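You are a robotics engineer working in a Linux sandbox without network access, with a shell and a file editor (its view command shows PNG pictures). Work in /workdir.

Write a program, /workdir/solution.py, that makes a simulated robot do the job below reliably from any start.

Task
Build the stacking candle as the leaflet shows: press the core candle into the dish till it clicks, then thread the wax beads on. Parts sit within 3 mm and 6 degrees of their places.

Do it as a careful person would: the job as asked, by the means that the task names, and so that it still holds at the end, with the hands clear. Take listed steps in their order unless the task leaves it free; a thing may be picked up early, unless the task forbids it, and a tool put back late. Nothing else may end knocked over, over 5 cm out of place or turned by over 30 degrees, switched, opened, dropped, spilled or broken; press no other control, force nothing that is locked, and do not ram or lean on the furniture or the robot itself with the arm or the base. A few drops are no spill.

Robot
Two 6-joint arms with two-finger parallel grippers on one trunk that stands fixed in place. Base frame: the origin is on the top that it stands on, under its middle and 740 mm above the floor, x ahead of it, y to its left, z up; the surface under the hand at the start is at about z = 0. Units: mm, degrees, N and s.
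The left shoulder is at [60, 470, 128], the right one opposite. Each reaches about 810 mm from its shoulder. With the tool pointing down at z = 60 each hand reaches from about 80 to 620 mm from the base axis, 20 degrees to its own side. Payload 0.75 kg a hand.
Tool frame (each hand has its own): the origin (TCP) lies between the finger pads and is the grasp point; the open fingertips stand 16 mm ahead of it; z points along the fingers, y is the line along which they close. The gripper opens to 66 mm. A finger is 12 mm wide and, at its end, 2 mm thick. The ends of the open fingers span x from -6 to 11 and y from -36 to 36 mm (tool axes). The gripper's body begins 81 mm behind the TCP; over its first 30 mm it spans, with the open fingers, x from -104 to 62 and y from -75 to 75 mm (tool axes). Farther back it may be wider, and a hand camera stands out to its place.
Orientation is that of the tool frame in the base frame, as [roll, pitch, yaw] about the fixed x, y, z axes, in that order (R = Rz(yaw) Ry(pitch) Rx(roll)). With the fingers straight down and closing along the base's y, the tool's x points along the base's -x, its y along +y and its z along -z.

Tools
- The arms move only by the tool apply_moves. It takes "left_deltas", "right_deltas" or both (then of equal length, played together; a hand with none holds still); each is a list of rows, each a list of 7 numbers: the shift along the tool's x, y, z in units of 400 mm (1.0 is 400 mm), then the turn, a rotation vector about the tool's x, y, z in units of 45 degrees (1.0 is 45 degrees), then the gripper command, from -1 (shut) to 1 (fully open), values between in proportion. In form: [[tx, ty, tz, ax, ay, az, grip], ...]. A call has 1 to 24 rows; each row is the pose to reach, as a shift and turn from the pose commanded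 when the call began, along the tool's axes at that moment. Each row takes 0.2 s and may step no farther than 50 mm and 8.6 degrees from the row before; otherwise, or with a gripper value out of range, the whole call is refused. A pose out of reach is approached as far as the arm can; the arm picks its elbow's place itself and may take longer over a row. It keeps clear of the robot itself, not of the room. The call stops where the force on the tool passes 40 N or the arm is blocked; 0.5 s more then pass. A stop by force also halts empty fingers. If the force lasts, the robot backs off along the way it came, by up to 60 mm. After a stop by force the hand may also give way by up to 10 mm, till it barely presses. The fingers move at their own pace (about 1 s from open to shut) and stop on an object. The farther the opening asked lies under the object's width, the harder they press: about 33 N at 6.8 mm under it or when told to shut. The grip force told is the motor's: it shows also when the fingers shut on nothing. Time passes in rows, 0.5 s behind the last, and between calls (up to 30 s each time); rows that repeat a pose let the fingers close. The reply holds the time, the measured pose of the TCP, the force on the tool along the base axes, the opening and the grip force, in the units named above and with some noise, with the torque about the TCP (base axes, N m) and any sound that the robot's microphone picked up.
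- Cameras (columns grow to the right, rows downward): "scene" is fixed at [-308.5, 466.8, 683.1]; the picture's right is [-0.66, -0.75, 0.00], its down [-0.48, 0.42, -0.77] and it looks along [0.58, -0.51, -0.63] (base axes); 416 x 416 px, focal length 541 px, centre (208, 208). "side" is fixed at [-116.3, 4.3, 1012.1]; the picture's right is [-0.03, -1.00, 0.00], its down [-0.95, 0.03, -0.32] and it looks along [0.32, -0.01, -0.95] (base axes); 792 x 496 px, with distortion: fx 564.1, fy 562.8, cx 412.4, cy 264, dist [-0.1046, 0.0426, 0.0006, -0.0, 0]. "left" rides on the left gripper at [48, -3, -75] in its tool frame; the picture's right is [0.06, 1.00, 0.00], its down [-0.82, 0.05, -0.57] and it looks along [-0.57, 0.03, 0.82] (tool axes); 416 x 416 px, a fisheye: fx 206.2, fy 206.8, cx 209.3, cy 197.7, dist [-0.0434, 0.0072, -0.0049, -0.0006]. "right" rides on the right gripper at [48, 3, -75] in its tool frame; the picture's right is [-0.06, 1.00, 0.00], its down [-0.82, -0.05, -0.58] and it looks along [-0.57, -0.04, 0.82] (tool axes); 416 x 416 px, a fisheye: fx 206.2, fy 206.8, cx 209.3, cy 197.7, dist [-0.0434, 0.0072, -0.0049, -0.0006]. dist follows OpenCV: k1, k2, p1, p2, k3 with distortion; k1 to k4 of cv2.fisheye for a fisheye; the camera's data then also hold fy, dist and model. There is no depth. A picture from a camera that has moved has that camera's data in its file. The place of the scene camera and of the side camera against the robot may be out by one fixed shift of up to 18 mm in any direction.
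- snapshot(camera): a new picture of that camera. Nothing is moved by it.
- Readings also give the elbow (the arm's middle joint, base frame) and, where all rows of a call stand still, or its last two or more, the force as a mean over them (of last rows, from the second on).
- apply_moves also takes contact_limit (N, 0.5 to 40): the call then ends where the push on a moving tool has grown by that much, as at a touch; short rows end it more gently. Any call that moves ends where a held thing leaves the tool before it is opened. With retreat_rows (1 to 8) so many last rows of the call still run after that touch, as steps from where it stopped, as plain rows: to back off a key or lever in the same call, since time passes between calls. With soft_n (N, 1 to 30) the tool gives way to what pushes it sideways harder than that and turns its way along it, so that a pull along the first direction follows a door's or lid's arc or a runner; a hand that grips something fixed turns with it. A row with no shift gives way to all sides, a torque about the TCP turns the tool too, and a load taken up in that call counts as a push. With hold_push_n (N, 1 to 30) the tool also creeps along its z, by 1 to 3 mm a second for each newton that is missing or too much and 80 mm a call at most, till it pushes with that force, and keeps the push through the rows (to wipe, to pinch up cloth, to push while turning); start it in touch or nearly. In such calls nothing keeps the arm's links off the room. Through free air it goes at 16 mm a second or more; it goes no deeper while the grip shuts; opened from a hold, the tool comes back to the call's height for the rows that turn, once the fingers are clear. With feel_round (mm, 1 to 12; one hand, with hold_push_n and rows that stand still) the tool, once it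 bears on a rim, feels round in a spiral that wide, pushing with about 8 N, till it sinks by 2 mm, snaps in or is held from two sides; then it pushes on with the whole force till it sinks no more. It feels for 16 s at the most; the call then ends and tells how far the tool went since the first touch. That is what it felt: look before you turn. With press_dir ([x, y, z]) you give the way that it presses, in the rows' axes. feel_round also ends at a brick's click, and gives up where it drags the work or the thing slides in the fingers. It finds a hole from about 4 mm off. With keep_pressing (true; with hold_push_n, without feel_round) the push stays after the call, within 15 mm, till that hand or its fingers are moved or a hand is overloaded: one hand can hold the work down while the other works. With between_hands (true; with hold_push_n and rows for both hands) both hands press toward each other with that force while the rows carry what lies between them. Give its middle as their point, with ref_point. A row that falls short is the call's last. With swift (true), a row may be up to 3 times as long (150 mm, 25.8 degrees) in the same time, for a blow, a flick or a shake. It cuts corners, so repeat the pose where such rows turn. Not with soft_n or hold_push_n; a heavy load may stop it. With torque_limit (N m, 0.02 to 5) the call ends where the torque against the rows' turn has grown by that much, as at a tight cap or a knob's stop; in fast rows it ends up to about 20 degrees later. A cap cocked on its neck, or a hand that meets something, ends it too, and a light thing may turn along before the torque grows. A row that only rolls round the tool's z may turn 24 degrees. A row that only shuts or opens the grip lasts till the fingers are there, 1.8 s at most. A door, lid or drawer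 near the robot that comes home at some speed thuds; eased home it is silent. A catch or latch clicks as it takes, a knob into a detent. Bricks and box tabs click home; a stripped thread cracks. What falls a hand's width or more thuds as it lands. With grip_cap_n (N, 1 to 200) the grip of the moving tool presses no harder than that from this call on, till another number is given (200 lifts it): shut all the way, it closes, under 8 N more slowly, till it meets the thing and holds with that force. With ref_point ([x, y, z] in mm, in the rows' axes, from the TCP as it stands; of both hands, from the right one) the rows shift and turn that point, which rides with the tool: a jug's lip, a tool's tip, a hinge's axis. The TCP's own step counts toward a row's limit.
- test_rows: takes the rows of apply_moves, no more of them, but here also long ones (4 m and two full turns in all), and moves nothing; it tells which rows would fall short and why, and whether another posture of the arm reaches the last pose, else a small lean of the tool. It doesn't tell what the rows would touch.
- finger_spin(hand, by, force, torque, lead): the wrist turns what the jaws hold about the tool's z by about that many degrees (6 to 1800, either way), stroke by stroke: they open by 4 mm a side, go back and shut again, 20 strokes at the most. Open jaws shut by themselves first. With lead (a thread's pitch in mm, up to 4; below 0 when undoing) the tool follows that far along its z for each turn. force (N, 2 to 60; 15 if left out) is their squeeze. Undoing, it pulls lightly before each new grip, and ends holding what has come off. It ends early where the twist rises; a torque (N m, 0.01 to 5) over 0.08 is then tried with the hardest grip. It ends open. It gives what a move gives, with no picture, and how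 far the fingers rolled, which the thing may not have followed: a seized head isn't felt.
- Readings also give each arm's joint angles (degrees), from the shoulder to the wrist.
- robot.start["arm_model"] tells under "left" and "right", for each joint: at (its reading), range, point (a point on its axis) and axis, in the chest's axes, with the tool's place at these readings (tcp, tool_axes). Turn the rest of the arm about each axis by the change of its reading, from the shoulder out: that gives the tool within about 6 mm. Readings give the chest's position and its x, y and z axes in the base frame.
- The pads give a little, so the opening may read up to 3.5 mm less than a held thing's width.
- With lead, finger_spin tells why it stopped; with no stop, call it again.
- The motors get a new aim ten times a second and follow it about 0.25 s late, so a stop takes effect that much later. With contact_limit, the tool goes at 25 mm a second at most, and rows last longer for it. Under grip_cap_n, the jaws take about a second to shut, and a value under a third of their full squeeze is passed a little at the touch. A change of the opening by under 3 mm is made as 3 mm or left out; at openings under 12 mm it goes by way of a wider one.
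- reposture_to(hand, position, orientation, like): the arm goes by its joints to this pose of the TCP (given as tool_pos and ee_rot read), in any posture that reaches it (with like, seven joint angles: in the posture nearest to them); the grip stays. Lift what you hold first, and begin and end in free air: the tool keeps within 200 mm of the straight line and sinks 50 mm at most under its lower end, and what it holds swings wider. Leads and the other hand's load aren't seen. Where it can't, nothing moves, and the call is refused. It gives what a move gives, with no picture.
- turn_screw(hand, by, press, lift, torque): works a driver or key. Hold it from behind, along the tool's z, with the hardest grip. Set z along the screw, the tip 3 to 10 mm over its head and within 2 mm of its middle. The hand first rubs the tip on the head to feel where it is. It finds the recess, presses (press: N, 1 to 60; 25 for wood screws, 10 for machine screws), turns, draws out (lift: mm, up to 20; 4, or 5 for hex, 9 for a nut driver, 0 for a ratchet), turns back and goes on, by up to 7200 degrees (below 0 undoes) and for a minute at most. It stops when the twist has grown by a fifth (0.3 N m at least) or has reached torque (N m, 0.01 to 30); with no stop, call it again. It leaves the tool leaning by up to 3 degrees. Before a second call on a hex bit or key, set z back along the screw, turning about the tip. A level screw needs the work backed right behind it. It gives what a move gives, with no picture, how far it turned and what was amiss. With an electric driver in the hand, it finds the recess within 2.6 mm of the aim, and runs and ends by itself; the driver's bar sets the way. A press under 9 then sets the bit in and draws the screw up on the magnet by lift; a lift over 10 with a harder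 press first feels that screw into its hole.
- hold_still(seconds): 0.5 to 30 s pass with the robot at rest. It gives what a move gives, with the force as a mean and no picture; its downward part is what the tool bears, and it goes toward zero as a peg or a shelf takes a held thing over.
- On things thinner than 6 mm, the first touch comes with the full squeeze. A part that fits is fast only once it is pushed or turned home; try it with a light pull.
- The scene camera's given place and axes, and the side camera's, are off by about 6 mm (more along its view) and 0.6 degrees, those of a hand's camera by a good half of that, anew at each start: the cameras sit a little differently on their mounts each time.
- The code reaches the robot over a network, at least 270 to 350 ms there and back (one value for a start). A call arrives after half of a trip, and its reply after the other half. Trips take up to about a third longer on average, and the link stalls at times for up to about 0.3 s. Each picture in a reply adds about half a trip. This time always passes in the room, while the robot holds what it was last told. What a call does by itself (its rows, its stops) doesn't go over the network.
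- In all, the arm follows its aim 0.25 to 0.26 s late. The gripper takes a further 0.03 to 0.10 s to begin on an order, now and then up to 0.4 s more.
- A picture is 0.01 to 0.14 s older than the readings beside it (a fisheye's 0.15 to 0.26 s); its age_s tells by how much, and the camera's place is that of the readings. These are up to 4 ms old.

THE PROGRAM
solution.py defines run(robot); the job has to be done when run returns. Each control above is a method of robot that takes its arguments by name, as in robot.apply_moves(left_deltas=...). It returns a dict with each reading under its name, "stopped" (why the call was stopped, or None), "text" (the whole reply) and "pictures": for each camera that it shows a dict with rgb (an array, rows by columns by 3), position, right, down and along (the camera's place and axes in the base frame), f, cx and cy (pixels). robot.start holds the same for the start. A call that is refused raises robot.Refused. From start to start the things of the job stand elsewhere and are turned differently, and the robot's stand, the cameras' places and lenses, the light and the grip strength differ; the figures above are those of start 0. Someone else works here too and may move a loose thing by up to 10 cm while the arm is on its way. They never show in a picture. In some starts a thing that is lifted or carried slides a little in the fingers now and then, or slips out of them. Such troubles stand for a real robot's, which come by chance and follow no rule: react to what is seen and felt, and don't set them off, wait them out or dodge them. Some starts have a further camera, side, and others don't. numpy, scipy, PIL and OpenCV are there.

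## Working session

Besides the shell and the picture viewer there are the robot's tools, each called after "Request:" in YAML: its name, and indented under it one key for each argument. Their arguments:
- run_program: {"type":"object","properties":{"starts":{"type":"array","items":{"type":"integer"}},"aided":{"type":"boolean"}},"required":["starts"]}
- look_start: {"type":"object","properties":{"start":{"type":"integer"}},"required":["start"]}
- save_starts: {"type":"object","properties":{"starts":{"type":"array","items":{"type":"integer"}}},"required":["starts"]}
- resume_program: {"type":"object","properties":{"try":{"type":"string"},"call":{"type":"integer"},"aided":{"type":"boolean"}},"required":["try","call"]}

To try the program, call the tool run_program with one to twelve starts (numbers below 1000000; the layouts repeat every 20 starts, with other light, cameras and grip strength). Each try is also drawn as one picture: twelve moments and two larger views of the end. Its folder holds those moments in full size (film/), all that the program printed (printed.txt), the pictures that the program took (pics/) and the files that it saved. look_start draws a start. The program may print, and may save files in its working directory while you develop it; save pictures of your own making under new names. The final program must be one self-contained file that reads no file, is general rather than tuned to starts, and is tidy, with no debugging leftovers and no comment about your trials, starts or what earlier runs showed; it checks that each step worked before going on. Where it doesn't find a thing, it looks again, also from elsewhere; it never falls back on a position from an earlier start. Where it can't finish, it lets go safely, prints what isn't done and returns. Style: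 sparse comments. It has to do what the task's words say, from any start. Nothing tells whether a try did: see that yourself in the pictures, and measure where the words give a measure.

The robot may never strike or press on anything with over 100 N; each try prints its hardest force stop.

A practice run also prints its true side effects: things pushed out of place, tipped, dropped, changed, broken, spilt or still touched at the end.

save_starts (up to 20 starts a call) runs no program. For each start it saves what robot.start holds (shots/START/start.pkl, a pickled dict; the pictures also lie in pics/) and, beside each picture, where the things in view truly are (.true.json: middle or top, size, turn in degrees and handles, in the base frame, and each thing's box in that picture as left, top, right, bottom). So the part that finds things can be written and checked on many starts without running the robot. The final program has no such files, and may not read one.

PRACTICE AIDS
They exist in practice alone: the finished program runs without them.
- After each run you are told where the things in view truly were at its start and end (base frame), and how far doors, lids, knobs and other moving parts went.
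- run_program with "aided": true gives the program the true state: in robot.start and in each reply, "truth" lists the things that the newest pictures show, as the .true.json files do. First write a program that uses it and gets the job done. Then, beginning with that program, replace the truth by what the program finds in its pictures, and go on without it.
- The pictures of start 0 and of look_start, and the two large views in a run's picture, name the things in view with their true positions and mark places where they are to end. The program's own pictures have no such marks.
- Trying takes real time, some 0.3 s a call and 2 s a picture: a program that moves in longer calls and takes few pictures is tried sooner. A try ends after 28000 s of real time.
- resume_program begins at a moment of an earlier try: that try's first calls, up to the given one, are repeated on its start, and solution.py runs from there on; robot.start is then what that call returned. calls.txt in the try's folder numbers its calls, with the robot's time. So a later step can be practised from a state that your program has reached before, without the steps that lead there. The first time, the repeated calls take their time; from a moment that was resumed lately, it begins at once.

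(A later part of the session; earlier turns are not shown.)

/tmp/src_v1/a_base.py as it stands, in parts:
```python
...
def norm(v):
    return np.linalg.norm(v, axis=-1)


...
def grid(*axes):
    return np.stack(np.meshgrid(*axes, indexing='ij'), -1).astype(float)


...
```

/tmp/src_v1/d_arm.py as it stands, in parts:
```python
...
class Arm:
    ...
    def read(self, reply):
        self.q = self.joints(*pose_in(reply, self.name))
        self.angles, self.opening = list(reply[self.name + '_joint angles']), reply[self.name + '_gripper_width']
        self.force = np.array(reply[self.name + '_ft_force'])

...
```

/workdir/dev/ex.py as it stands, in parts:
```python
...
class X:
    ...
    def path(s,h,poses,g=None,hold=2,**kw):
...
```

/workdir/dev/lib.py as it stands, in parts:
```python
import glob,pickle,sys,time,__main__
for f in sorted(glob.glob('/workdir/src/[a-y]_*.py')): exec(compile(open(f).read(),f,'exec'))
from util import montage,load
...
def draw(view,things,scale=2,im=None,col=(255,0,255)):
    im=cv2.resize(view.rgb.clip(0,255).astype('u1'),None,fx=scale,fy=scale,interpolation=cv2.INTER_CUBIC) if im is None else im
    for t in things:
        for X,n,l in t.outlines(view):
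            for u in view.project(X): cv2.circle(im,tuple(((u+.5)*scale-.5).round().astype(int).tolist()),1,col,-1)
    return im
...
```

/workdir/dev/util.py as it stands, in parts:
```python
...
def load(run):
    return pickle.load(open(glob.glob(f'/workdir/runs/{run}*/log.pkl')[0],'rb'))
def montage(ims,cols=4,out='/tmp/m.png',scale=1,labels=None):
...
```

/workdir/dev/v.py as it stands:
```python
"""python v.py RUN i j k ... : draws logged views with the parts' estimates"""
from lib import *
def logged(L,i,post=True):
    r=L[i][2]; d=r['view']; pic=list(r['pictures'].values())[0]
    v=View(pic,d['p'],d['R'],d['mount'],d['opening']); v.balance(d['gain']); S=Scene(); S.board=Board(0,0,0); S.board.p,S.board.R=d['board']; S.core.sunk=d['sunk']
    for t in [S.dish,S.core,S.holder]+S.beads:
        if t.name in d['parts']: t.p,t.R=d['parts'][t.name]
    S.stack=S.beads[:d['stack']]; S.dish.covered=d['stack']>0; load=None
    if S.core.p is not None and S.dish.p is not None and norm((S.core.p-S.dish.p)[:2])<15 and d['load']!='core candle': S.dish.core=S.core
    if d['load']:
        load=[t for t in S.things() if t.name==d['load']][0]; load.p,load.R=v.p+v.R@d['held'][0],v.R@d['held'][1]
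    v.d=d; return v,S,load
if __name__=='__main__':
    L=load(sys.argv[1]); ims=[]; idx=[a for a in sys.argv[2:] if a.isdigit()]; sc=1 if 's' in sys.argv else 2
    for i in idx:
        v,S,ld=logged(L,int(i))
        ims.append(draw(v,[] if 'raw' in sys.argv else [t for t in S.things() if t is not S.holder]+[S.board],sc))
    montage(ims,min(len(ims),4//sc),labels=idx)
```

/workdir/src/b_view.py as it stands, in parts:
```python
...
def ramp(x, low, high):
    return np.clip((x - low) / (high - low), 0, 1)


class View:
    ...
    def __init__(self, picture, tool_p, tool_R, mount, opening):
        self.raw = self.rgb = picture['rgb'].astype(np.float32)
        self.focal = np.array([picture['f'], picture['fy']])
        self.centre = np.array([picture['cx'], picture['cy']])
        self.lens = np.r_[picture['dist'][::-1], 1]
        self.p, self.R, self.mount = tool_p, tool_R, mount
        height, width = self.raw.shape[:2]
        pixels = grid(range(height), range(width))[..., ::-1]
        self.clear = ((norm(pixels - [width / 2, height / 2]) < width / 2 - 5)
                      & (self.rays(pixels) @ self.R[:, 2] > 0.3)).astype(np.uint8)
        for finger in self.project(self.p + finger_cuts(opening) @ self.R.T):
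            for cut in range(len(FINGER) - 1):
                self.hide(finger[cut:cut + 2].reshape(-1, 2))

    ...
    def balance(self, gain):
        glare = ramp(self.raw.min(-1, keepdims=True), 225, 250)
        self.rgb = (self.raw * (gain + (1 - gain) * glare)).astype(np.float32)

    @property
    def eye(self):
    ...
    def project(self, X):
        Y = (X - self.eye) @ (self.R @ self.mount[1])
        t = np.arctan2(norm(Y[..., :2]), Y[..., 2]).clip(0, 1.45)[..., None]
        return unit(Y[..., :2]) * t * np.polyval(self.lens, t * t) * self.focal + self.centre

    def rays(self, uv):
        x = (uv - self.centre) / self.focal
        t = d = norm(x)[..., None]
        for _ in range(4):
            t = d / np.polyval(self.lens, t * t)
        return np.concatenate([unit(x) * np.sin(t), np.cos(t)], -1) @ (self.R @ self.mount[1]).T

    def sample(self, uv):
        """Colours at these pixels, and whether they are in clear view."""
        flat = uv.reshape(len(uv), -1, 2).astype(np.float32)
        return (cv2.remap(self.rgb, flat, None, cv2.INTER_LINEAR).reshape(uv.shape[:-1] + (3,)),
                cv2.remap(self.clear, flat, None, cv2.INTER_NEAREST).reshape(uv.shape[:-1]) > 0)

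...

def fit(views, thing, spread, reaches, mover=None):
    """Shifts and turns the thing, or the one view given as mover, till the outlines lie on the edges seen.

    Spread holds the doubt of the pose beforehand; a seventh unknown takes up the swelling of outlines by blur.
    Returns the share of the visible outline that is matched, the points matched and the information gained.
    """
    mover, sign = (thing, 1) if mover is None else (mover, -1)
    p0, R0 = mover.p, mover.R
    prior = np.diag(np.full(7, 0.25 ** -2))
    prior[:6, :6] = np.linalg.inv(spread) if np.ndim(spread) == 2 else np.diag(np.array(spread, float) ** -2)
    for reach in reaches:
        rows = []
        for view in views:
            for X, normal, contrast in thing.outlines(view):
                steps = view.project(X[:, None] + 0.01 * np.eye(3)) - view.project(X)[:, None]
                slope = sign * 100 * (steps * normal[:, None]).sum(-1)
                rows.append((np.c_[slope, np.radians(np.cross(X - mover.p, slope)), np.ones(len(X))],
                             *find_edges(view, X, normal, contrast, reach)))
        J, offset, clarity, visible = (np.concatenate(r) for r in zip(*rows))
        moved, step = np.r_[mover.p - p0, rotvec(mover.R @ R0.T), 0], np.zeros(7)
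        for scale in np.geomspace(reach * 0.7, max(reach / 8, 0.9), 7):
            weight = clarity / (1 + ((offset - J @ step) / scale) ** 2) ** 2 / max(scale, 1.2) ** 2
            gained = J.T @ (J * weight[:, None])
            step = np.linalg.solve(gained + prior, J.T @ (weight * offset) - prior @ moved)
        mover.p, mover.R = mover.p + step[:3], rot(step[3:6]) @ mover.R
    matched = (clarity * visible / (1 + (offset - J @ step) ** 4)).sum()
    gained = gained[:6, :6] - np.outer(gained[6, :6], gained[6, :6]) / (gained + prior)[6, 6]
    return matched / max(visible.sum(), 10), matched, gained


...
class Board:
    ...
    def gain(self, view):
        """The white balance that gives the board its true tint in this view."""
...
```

```bash
cd /workdir; for d in runs/016_*; do echo $d; grep -E "press|HEARD|STOP|grip|Trouble|Error" $d/trace.txt | cut -c1-100; done
```

```text
runs/016_start0
  41   grip 0 10.40
  74     press [310.4  78.3 156.5] F [ 2.5  2.9 24.2] 10.60 33.00
  75     press [310.3  78.2 156.5] F [ 0.8  3.4 22.9] 10.60 33.20
  76   grip 34.00 33.70
  93   grip 0 0.00
  94     press [303.2  65.4 240. ] F [ 2.1 -4.7 -0.5] 0.00 25.90
  95     press [303.7  64.6 238.5] F [  6.2 -10.1   4.8] 0.00 25.50
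  96     press [303.5  64.8 234.7] F [  5.7 -10.2   4.4] 0.00 25.70
  97     press [303.7  64.4 231. ] F [  5.9 -10.1   4.7] 0.00 25.40
  98     press [303.5  64.8 227.5] F [ 5.8 -9.7  3.9] 0.00 26.00
  99     press [303.1  64.9 225.7] F [ 4.5 -8.9  4.4] 0.00 25.90
 100     press [302.9  66.1 226.5] F [-1.7  2.1 -5.5] 0.00 25.30
 101   grip 24 23.90
runs/016_start21
  31   grip 66.00 66.10
    raise Trouble(f'there is no way to take the {part.name} and put it in its place')
<run_path>.Trouble: there is no way to take the core candle and put it in its place
runs/016_start42
  37   grip 0 10.70
  58     press [378.  -32.1 141.6] F [ 2.3 -0.5  7.4] 10.70 24.30
  59     press [378.  -32.2 141.5] F [-1.2  1.7  6.2] 10.70 23.90
  60   grip 34.00 33.60
  78   grip 0 0.80
  79     press [374.3 -31.1 237.3] F [7.2 8.9 7.5] 0.80 24.20
  80     press [374.1 -31.4 237.1] F [6.5 8.6 8.8] 0.80 23.60
  81     press [373.7 -32.1 236.9] F [ 5.6  7.9 10.2] 0.80 24.10
  82     press [373.9 -31.8 236.8] F [ 5.9  7.8 11.4] 0.80 24.30
  83     press [373.2 -32.4 236.8] F [3.3 3.6 9.6] 0.80 24.20
  84     press [373.1 -32.3 236.6] F [ 4.9  6.7 13.7] 0.90 24.00
  85     press [372.7 -32.7 236.6] F [ 2.6  3.7 12.6] 0.90 23.80
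  86     press [373.  -32.3 236.5] F [ 4.2  6.5 17.3] 0.90 23.80
  87 HEARD snap
  87     press [374.1 -35.7 235.8] F [ 3.2  1.4 16. ] 0.90 24.10
  88     press [374.4 -34.8 236.5] F [ -6.5 -10.6  -8.5] 0.90 24.00
  89   grip 24 23.80
runs/016_start63
  37   grip 0 10.40
    raise Trouble('the core does not come over the socket')
<run_path>.Trouble: the core does not come over the socket
```

```bash
cd /workdir; cut -c1-160 runs/016_start0/trace.txt | grep -v route | awk '$1>=60 && $1<=80'; echo; cut -c1-160 runs/016_start21/trace.txt | grep -v route | head -32;  echo; cut -c1-160 runs/016_start63/trace.txt | grep -v route | awk '$1>=40 && $1<=80' | head -36
```

```text
  60 look l ok [311.   80.4 159.8] az -124 t 48 shift [0.1 0.  0.1]
  60   held core c 0.70 [-4.3  1.1 19.3] err [ -8.  -11.1   5.1] tilt 0/8 true [305.  61. 145.]
  60   dish True 0.78 37.29 err [-0.4 -0.5  0.1] tilt 0/0 true [296.  50.  26.] miss [2.3 0.4 6.5]
  63   reach [309.7  79.9 157.2] off [ 1.   1.  -2.9] 0.5 F [-7.2  6.6 -1.5]
  64 look l ok [310.6  80.8 153.9] az -125 t 48 shift [ 0.  -0.  -0.2]
  64   held core c 0.69 [-5.   1.1 20.3] err [ -8.3 -12.5   5.1] tilt 1/8 true [304.  62. 139.]
  64   dish True 0.82 39.44 err [-0.7 -0.6  0.1] tilt 0/0 true [296.  50.  26.] miss [-1.4 -1.1  0.5]
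  65   reach [310.1  80.6 157.8] off [ 0.3  1.  -1.1] 0.3 F [-1.6  1.3 -4.5]
  66 look l ok [310.3  81.7 156.8] az -125 t 47 shift [0. 0. 0.]
  66   held core c 0.72 [-4.4  1.1 19.7] err [ -7.9 -11.7   4.4] tilt 1/8 true [304.  63. 142.]
  66   dish True 0.78 37.40 err [-0.5 -0.6  0.1] tilt 0/0 true [296.  50.  26.] miss [2.1 2.8 2.9]
  68   reach [310.   80.  157.7] off [ 0.  -0.7  0.1] 0.3 F [-3.6  1.5 -0.1]
  69 look l ok [309.8  79.3 157.6] az -125 t 48 shift [-0.2  0.  -0.1]
  69   held core c 0.73 [-4.2  1.1 20.1] err [ -8.7 -11.4   5.3] tilt 0/9 true [304.  60. 142.]
  69   dish True 0.78 37.42 err [-0.7 -0.5  0.1] tilt 0/0 true [296.  50.  26.] miss [-0.5 -1.1  3.7]
  69   reach [309.8  80.1 158. ] off [-0.1 -0.9 -0.4] 0.3 F [-3.6  1.5 -0.1]
  70 look l ok [309.8  79.3 157.7] az -125 t 48 shift [-0.1  0.  -0. ]
  70   held core c 0.72 [-4.5  1.1 19.9] err [ -8.7 -11.5   5.6] tilt 0/9 true [304.  60. 142.]
  70   dish True 0.78 37.23 err [-0.6 -0.5  0.1] tilt 0/0 true [296.  50.  26.] miss [-0.4 -0.9  4. ]
  71   reach [309.9  80.3 150.7] off [ 0.  -0.9  5.9] 0.9 F [ 4.6 -0.5 14.1]
  72   reach [309.9  80.3 143.7] off [ 0.1 -0.8 12.7] 1.7 F [ 3.3  1.2 18.2]
  73   reach [309.9  80.3 137.7] off [ 0.6 -1.9 18.9] 2.2 F [-1.1  5.9 18.6]
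  74     press [310.4  78.3 156.5] F [ 2.5  2.9 24.2] 10.60 33.00
  75     press [310.3  78.2 156.5] F [ 0.8  3.4 22.9] 10.60 33.20
  76   grip 34.00 33.70
  77   reach [342.5 127.  186. ] off [ 0.8  1.2 -1.4] 0.3 F [-0.6 -1.  -5. ]
  78 look l ok [343.5 128.3 185. ] az -125 t 47 shift [0.2 0.1 0.3]
  78   dish True 0.74 143.33 err [-0.6 -0.3 -0.1] tilt 1/0 true [296.  50.  26.]

   5 look none
   7 look l ok [209.4 173.3 311.2] az -119 t 4 shift [-1.   0.8 -1.1]
  10 look l ok [181.4 237.5 310.8] az -117 t 1 shift [-0.3 -0.9  0.1]
  12 look l ok [397.4 229.7 284. ] az 30 t 2 shift [ 0.   3.3 -3.8]
  15 look l ok [328.9 327.8 312.9] az -153 t 1 shift [-0.3  0.  -0.3]
  18 look r ok [ 394.2 -240.8  315. ] az 179 t 2 shift [6.6 2.5 0.7]
  20 look r ok [ 194.2 -170.6  313.1] az -133 t 1 shift [ 0.1 -1.  -0.3]
  23 look r ok [ 192.1 -243.6  311.3] az 43 t 0 shift [-0.2 -0.2  0.7]
  25 look r ok [ 399.8 -206.1  292.2] az -49 t 0 shift [-0.4  0.4  0.7]
  28 look r ok [ 331.1 -329.9  311. ] az 32 t 0 shift [ 0.   0.3 -0.1]
  28   seek dish True [0.47, 0.53, 0.0] err [ 1.5  2.7 -0.4] tilt 0/0 true [300. -41.  26.]
  28   seek core c True [0.37, 0.27, 0.46] err [ 210.7 -235.3  -10.5] tilt 0/0 true [368.  90. 113.]
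  28   seek pink f True [0.91] err [0.9 0.6 0.1] tilt 0/0 true [ 382. -304.   23.]
  28   seek yellow True [0.64, 0.64, 0.63, 0.22, 0.19, 0.2] err [ 0.5 -0.9  0. ] tilt 0/0 true [209. 299.  10.]
  28   seek green  True [0.85, 0.07] err [ 0.1  0.4 -0.5] tilt 0/0 true [ 180. -171.   29.]
  28   seek white  True [0.75, 0.12, 0.22] err [ 0.8 -0.  -0. ] tilt 0/0 true [318. 263.   8.]
  28   seek purple True [0.9, 0.88, 0.88] err [-0.2  0.2  0.1] tilt 0/0 true [ 299. -218.   24.]
  28   seek orange True [0.7, 0.18, 0.19] err [0.2 0.6 0.1] tilt 30/33 true [154. -29.  17.]
  28   seek blue c True [0.76, 0.23] err [ 0.8  1.  -0.1] tilt 0/0 true [299. 153.  25.]
  28 plan core c right 7.70 [ 8.6  0.  15.6] tilt 40
  30 look r NOLOC [582.3 -62.1 174. ] az -1 t 39 shift [0. 0. 0.]
  30   update core c False err [ 210.7 -235.3  -10.5] tilt 0/0 true [368.  90. 113.]
  31   grip 66.00 66.10
  33 look r ok [ 311.1 -290.1  315.6] az -16 t 0 shift [ 0.2 -0.  -0. ]
  35 look r ok [ 199.1 -150.6  311.1] az 157 t 0 shift [-0.3 -0.5 -0.6]
  35   seek core c True [0.61, 0.62, 0.37, 0.36, 0.47, 0.33] err [ 107.6 -146.  -107. ] tilt 90/0 true [368.  90. 113.]
  35 Traceback (most recent call last):
  File "solution.py", line 1314, in run
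    try: _run(_Robot(robot))
         ~~~~^^^^^^^^^^^^^^^
  File "solution.py", line 1247, in run
    Builder(robot).build()

  40 look l ok [326.2 155.8 185.7] az 16 t 40 shift [ 0.4 -0.3 -0.5]
  40   held core c 0.99 [ 5.4  0.3 12.9] err [ 3.3 -0.2  2.4] tilt 2/1 true [339. 167. 170.]
  44 look l ok [247.7  36.4 179.8] az -140 t 41 shift [-0.  -0.1  0.5]
  44   held core c 0.78 [ 3.9  0.2 11.1] err [-0.2 -1.3  6.8] tilt 1/1 true [276.  33. 162.]
  44   dish True 0.81 38.20 err [ 0.2  0.4 -0. ] tilt 0/0 true [279.  30.  26.] miss [-1.7  3.7 25.4]
  45   reach [251.1  34.9 166.3] off [ 0.4  0.  -0.3] 0.5 F [ 1.  -1.5  2.5]
  46 look l ok [251.1  35.1 165.6] az -139 t 42 shift [-0.1  0.   0. ]
  46   held core c 0.81 [3.  0.1 9.6] err [-1.4  0.1  8.4] tilt 1/2 true [281.  31. 148.]
  46   dish True 0.80 40.20 err [-0.2  0.5 -0. ] tilt 0/0 true [279.  30.  26.] miss [ 2.6  1.4 12.9]
  49   reach [250.5  34.8 156.5] off [ 0.4 -1.   2.8] 0.8 F [ 1.2  1.6 11.1]
  50 look l ok [250.6  33.6 159.4] az -139 t 43 shift [-0.2 -0.1  0.1]
  50   held core c 0.82 [3.4 0.1 9.2] err [-0.6 -0.3  7.4] tilt 1/2 true [280.  30. 143.]
  50   dish True 0.80 38.99 err [-0.1  0.2  0. ] tilt 0/0 true [279.  30.  26.] miss [1.1 1.  6.9]
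  53   reach [250.2  34.3 156.5] off [ 0.2  0.3 -4.2] 0.7 F [-5.8  4.9 -0.9]
  54 look l ok [250.4  34.8 152.4] az -139 t 44 shift [-0.2  0.   0.2]
  54   held core c 0.78 [1.4 0.2 8.3] err [-1.5 -0.8  9.5] tilt 2/0 true [280.  31. 136.]
  54   dish True 0.80 39.89 err [-0.3  0.4  0.1] tilt 0/0 true [279.  30.  26.] miss [2.4 1.8 2. ]
  57   reach [250.8  35.  154.3] off [ 0.9 -0.5  0.8] 0.5 F [ 2.  -0.1  2.2]
  58 look l ok [251.8  34.3 155. ] az -139 t 46 shift [-0.1 -0.1  0.1]
  58   held core c 0.79 [1.6 0.1 7.7] err [-0.9 -0.8 10.5] tilt 2/1 true [281.  31. 138.]
  58   dish True 0.80 37.79 err [-0.1  0.   0. ] tilt 0/0 true [279.  30.  26.] miss [3.4 2.6 5. ]
  61   reach [250.7  34.5 153.9] off [ 0.8  0.1 -1.6] 0.2 F [-6.3  7.8 -1.8]
  62 look l ok [251.4  34.6 152.6] az -139 t 48 shift [-0.2 -0.   0.3]
  62   held core c 0.77 [0.6 0.1 7.3] err [-0.8 -1.1 11.2] tilt 1/1 true [280.  31. 136.]
  62   dish True 0.80 38.51 err [-0.  -0.1 -0. ] tilt 0/0 true [279.  30.  26.] miss [2.2 1.6 3.8]
  65   reach [251.2  34.7 152.7] off [ 0.7 -0.2  0.7] 0.5 F [-6.9  8.3 -1.5]
  66 look l ok [251.9  34.4 153.1] az -139 t 49 shift [-0.2 -0.1  0.1]
  66   held core c 0.77 [-0.6  0.2  6.7] err [-1.5 -0.5 12.2] tilt 1/1 true [281.  30. 137.]
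  66   dish True 0.79 36.97 err [-0.2 -0.4  0. ] tilt 0/0 true [279.  30.  26.] miss [1.8 1.4 5.7]
  66 Traceback (most recent call last):
```

```bash
cd /workdir/dev; cat > t23.py <<'E'
from v import *
ims=[]
for run,i in (('016_start0',44),('016_start0',60),('016_start63',40),('016_start63',46)):
    L=load(run); i=min((j for j in range(len(L)) if 'view' in L[j][2]),key=lambda j:abs(j-i)); v,S,ld=logged(L,i)
    fit([v],ld,[.01]*6,(3,))
    ims.append(draw(v,[ld,S.dish],3)[:,420:830])
montage(ims,4)
E
python t23.py;  cut -c1-160 ../runs/016_start0/trace.txt | grep -E "held|examine" | head -9
```

```text
  34   examine core c 0.93 err [-0.4 -0.8  0.7] tilt 0/0 true [381. 171. 113.]
  37   examine core c 0.97 err [ 0.2 -0.4  0.5] tilt 0/0 true [381. 171. 113.]
  40   examine core c 0.97 err [ 0.  -0.5  0.5] tilt 0/0 true [381. 171. 113.]
  44   held core c 0.98 [ 4.3  0.2 12.7] err [ 1.6 -0.4  3.2] tilt 1/0 true [380. 173. 170.]
  48   held core c 0.67 [-0.6  0.8 16.5] err [-4.3 -8.3  3.5] tilt 5/1 true [297.  54. 162.]
  52   held core c 0.71 [-3.1  1.  17.9] err [-7.2 -9.6  4.4] tilt 3/5 true [301.  57. 151.]
  56   held core c 0.71 [-3.8  1.1 20. ] err [ -7.9 -11.6   4.1] tilt 1/7 true [301.  60. 149.]
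  60   held core c 0.70 [-4.3  1.1 19.3] err [ -8.  -11.1   5.1] tilt 0/8 true [305.  61. 145.]
  64   held core c 0.69 [-5.   1.1 20.3] err [ -8.3 -12.5   5.1] tilt 1/8 true [304.  62. 139.]
```

View /tmp/m.png

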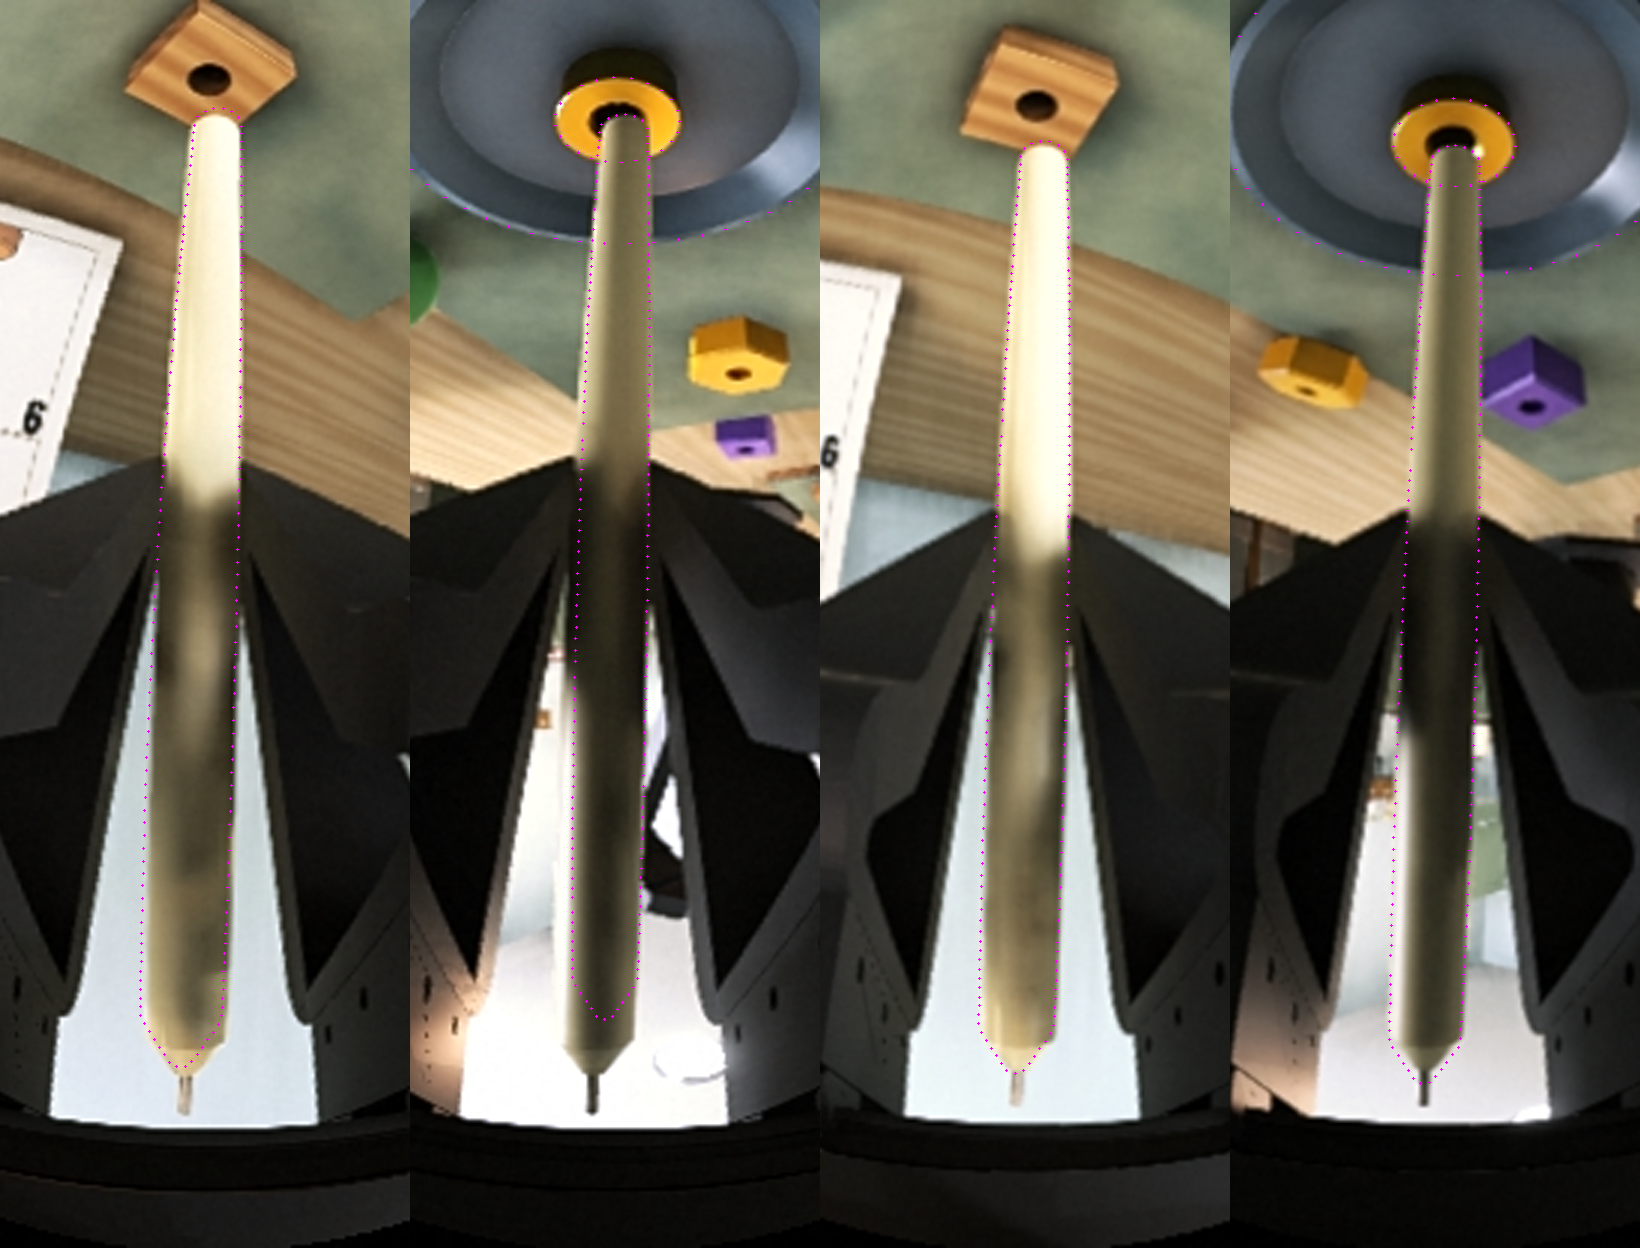

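```bash
cd /workdir/dev; cat > t23.py <<'E'
from v import *
L=load('016_start21'); ims=[list(L[5][2]['pictures'].values())[0]['rgb']]
for i in (7,10,12,15,18,20,25):
    v,S,ld=logged(L,i); ims.append(draw(v,[S.board],1)); print(v.d['gain'])
montage(ims,4)
E
python t23.py
```

```text
[1. 1. 1.]
[0.99 1.   1.02]
[0.98 1.   1.03]
[0.99 1.   1.02]
[1. 1. 1.]
[0.99 1.   1.04]
[0.99 1.   1.04]
```

View /tmp/m.png

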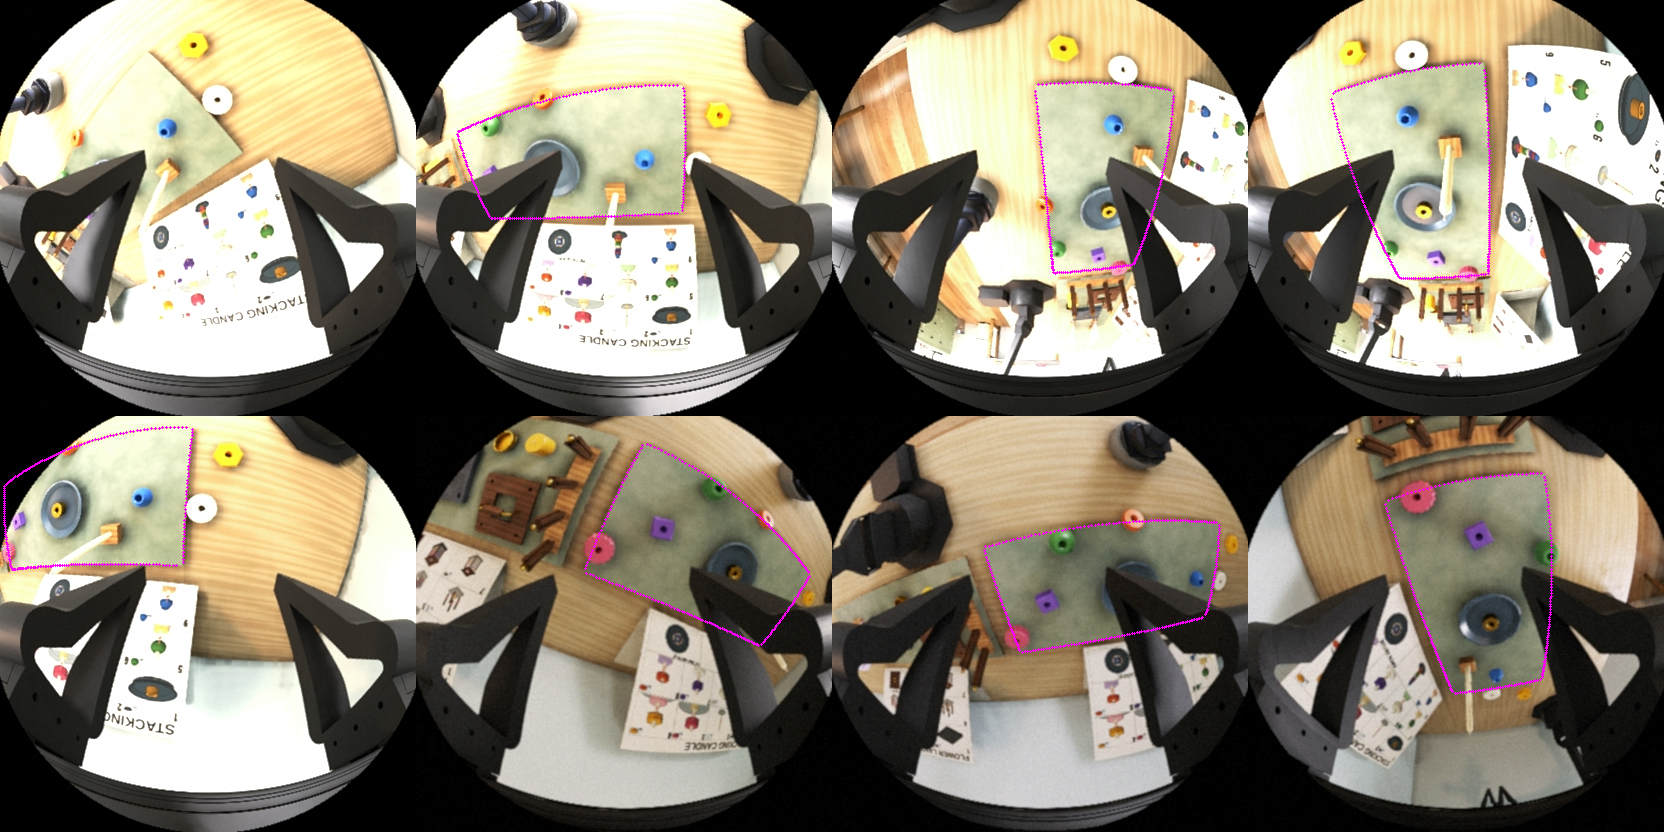

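```bash
cd /workdir; python - <<'E'
def sub(f,*pairs):
    s=open('/workdir/src/'+f).read()
    for a,b in zip(pairs[::2],pairs[1::2]):
        assert a in s,(f,a)
        s=s.replace(a,b)
    open('/workdir/src/'+f,'w').write(s)
open('/workdir/dev/sub.py','w').write('''def sub(f,*pairs):
    s=open('/workdir/src/'+f).read()
    for a,b in zip(pairs[::2],pairs[1::2]):
        assert a in s,(f,a)
        s=s.replace(a,b)
    open('/workdir/src/'+f,'w').write(s)
def cut(f,a,b,new):
    s=open('/workdir/src/'+f).read(); i=s.index(a); j=s.index(b,i) if b else len(s)
    open('/workdir/src/'+f,'w').write(s[:i]+new+s[j:])
''')
from sys import path; path.insert(0,'/workdir/dev')
from sub import *
sub('b_view.py',"""        self.clear = ((norm(pixels - [width / 2, height / 2]) < width / 2 - 5)
                      & (self.rays(pixels) @ self.R[:, 2] > 0.3)).astype(np.uint8)
""","""        past_palm = self.rays(pixels) @ self.R @ [0.14, 0, 1] > 0
        self.clear = (past_palm & (norm(pixels - [width / 2, height / 2]) < width / 2 - 5)).astype(np.uint8)
""",
"""        glare = ramp(self.raw.min(-1, keepdims=True), 225, 250)
        self.rgb = (self.raw * (gain + (1 - gain) * glare)).astype(np.float32)
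""","""        glare = ramp(self.raw.min(-1, keepdims=True), 225, 250)
        self.rgb = (self.raw * (gain + (gain[1] - gain) * glare)).astype(np.float32)
        self.white = 255 * gain[1]
""",
"        self.p, self.R, self.mount = tool_p, tool_R, mount\n","        self.p, self.R, self.mount, self.white = tool_p, tool_R, mount, 255\n",
"def fit(views, thing, spread, reaches, mover=None):","def fit(views, thing, spread, reaches, mover=None, swell=0.25):","np.full(7, 0.25 ** -2)","np.full(7, swell ** -2)")
E
cd dev; cat > t24.py <<'E'
from v import *
for run in ('015','016_start21','016_start42','016_start63'):
    L=load(run); o={'left':[],'right':[]}
    for i,(n,k,r) in enumerate(L):
        if 'view' not in r: continue
        v,S,ld=logged(L,i); v.rgb=v.raw
        X = S.board.p + grid(range(-120, 121, 12), range(-252, 253, 12), [0]).reshape(-1, 3) @ S.board.R.T
        rgb, clear = v.sample(v.project(X))
        if clear.sum()>100: o[k['camera']].append(int(np.median(rgb[clear][:,1])))
    print(run,o)
E
python t24.py
```

```text
015 {'left': [155, 138, 155, 151, 135, 133, 123, 118, 126, 129, 129, 130, 127, 121, 122, 147, 129, 148, 135, 145, 135], 'right': [146, 111, 112, 121, 131, 108, 112, 107, 125, 120, 113, 119, 137, 92, 96, 111, 72, 72, 104, 97, 98]}
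016_start21 {'left': [212, 209, 222, 217], 'right': [125, 118, 108, 116, 129, 119, 127]}
016_start42 {'left': [153, 152, 169, 153, 144, 128, 127, 130, 129, 119, 121, 119, 116, 127], 'right': [113, 104, 105, 106, 102, 109, 102, 99, 104, 96]}
016_start63 {'left': [146, 156, 150, 147, 136, 127, 131, 128, 137, 114, 116, 120, 116, 121, 110, 112], 'right': [134, 134, 124, 122, 146]}
```

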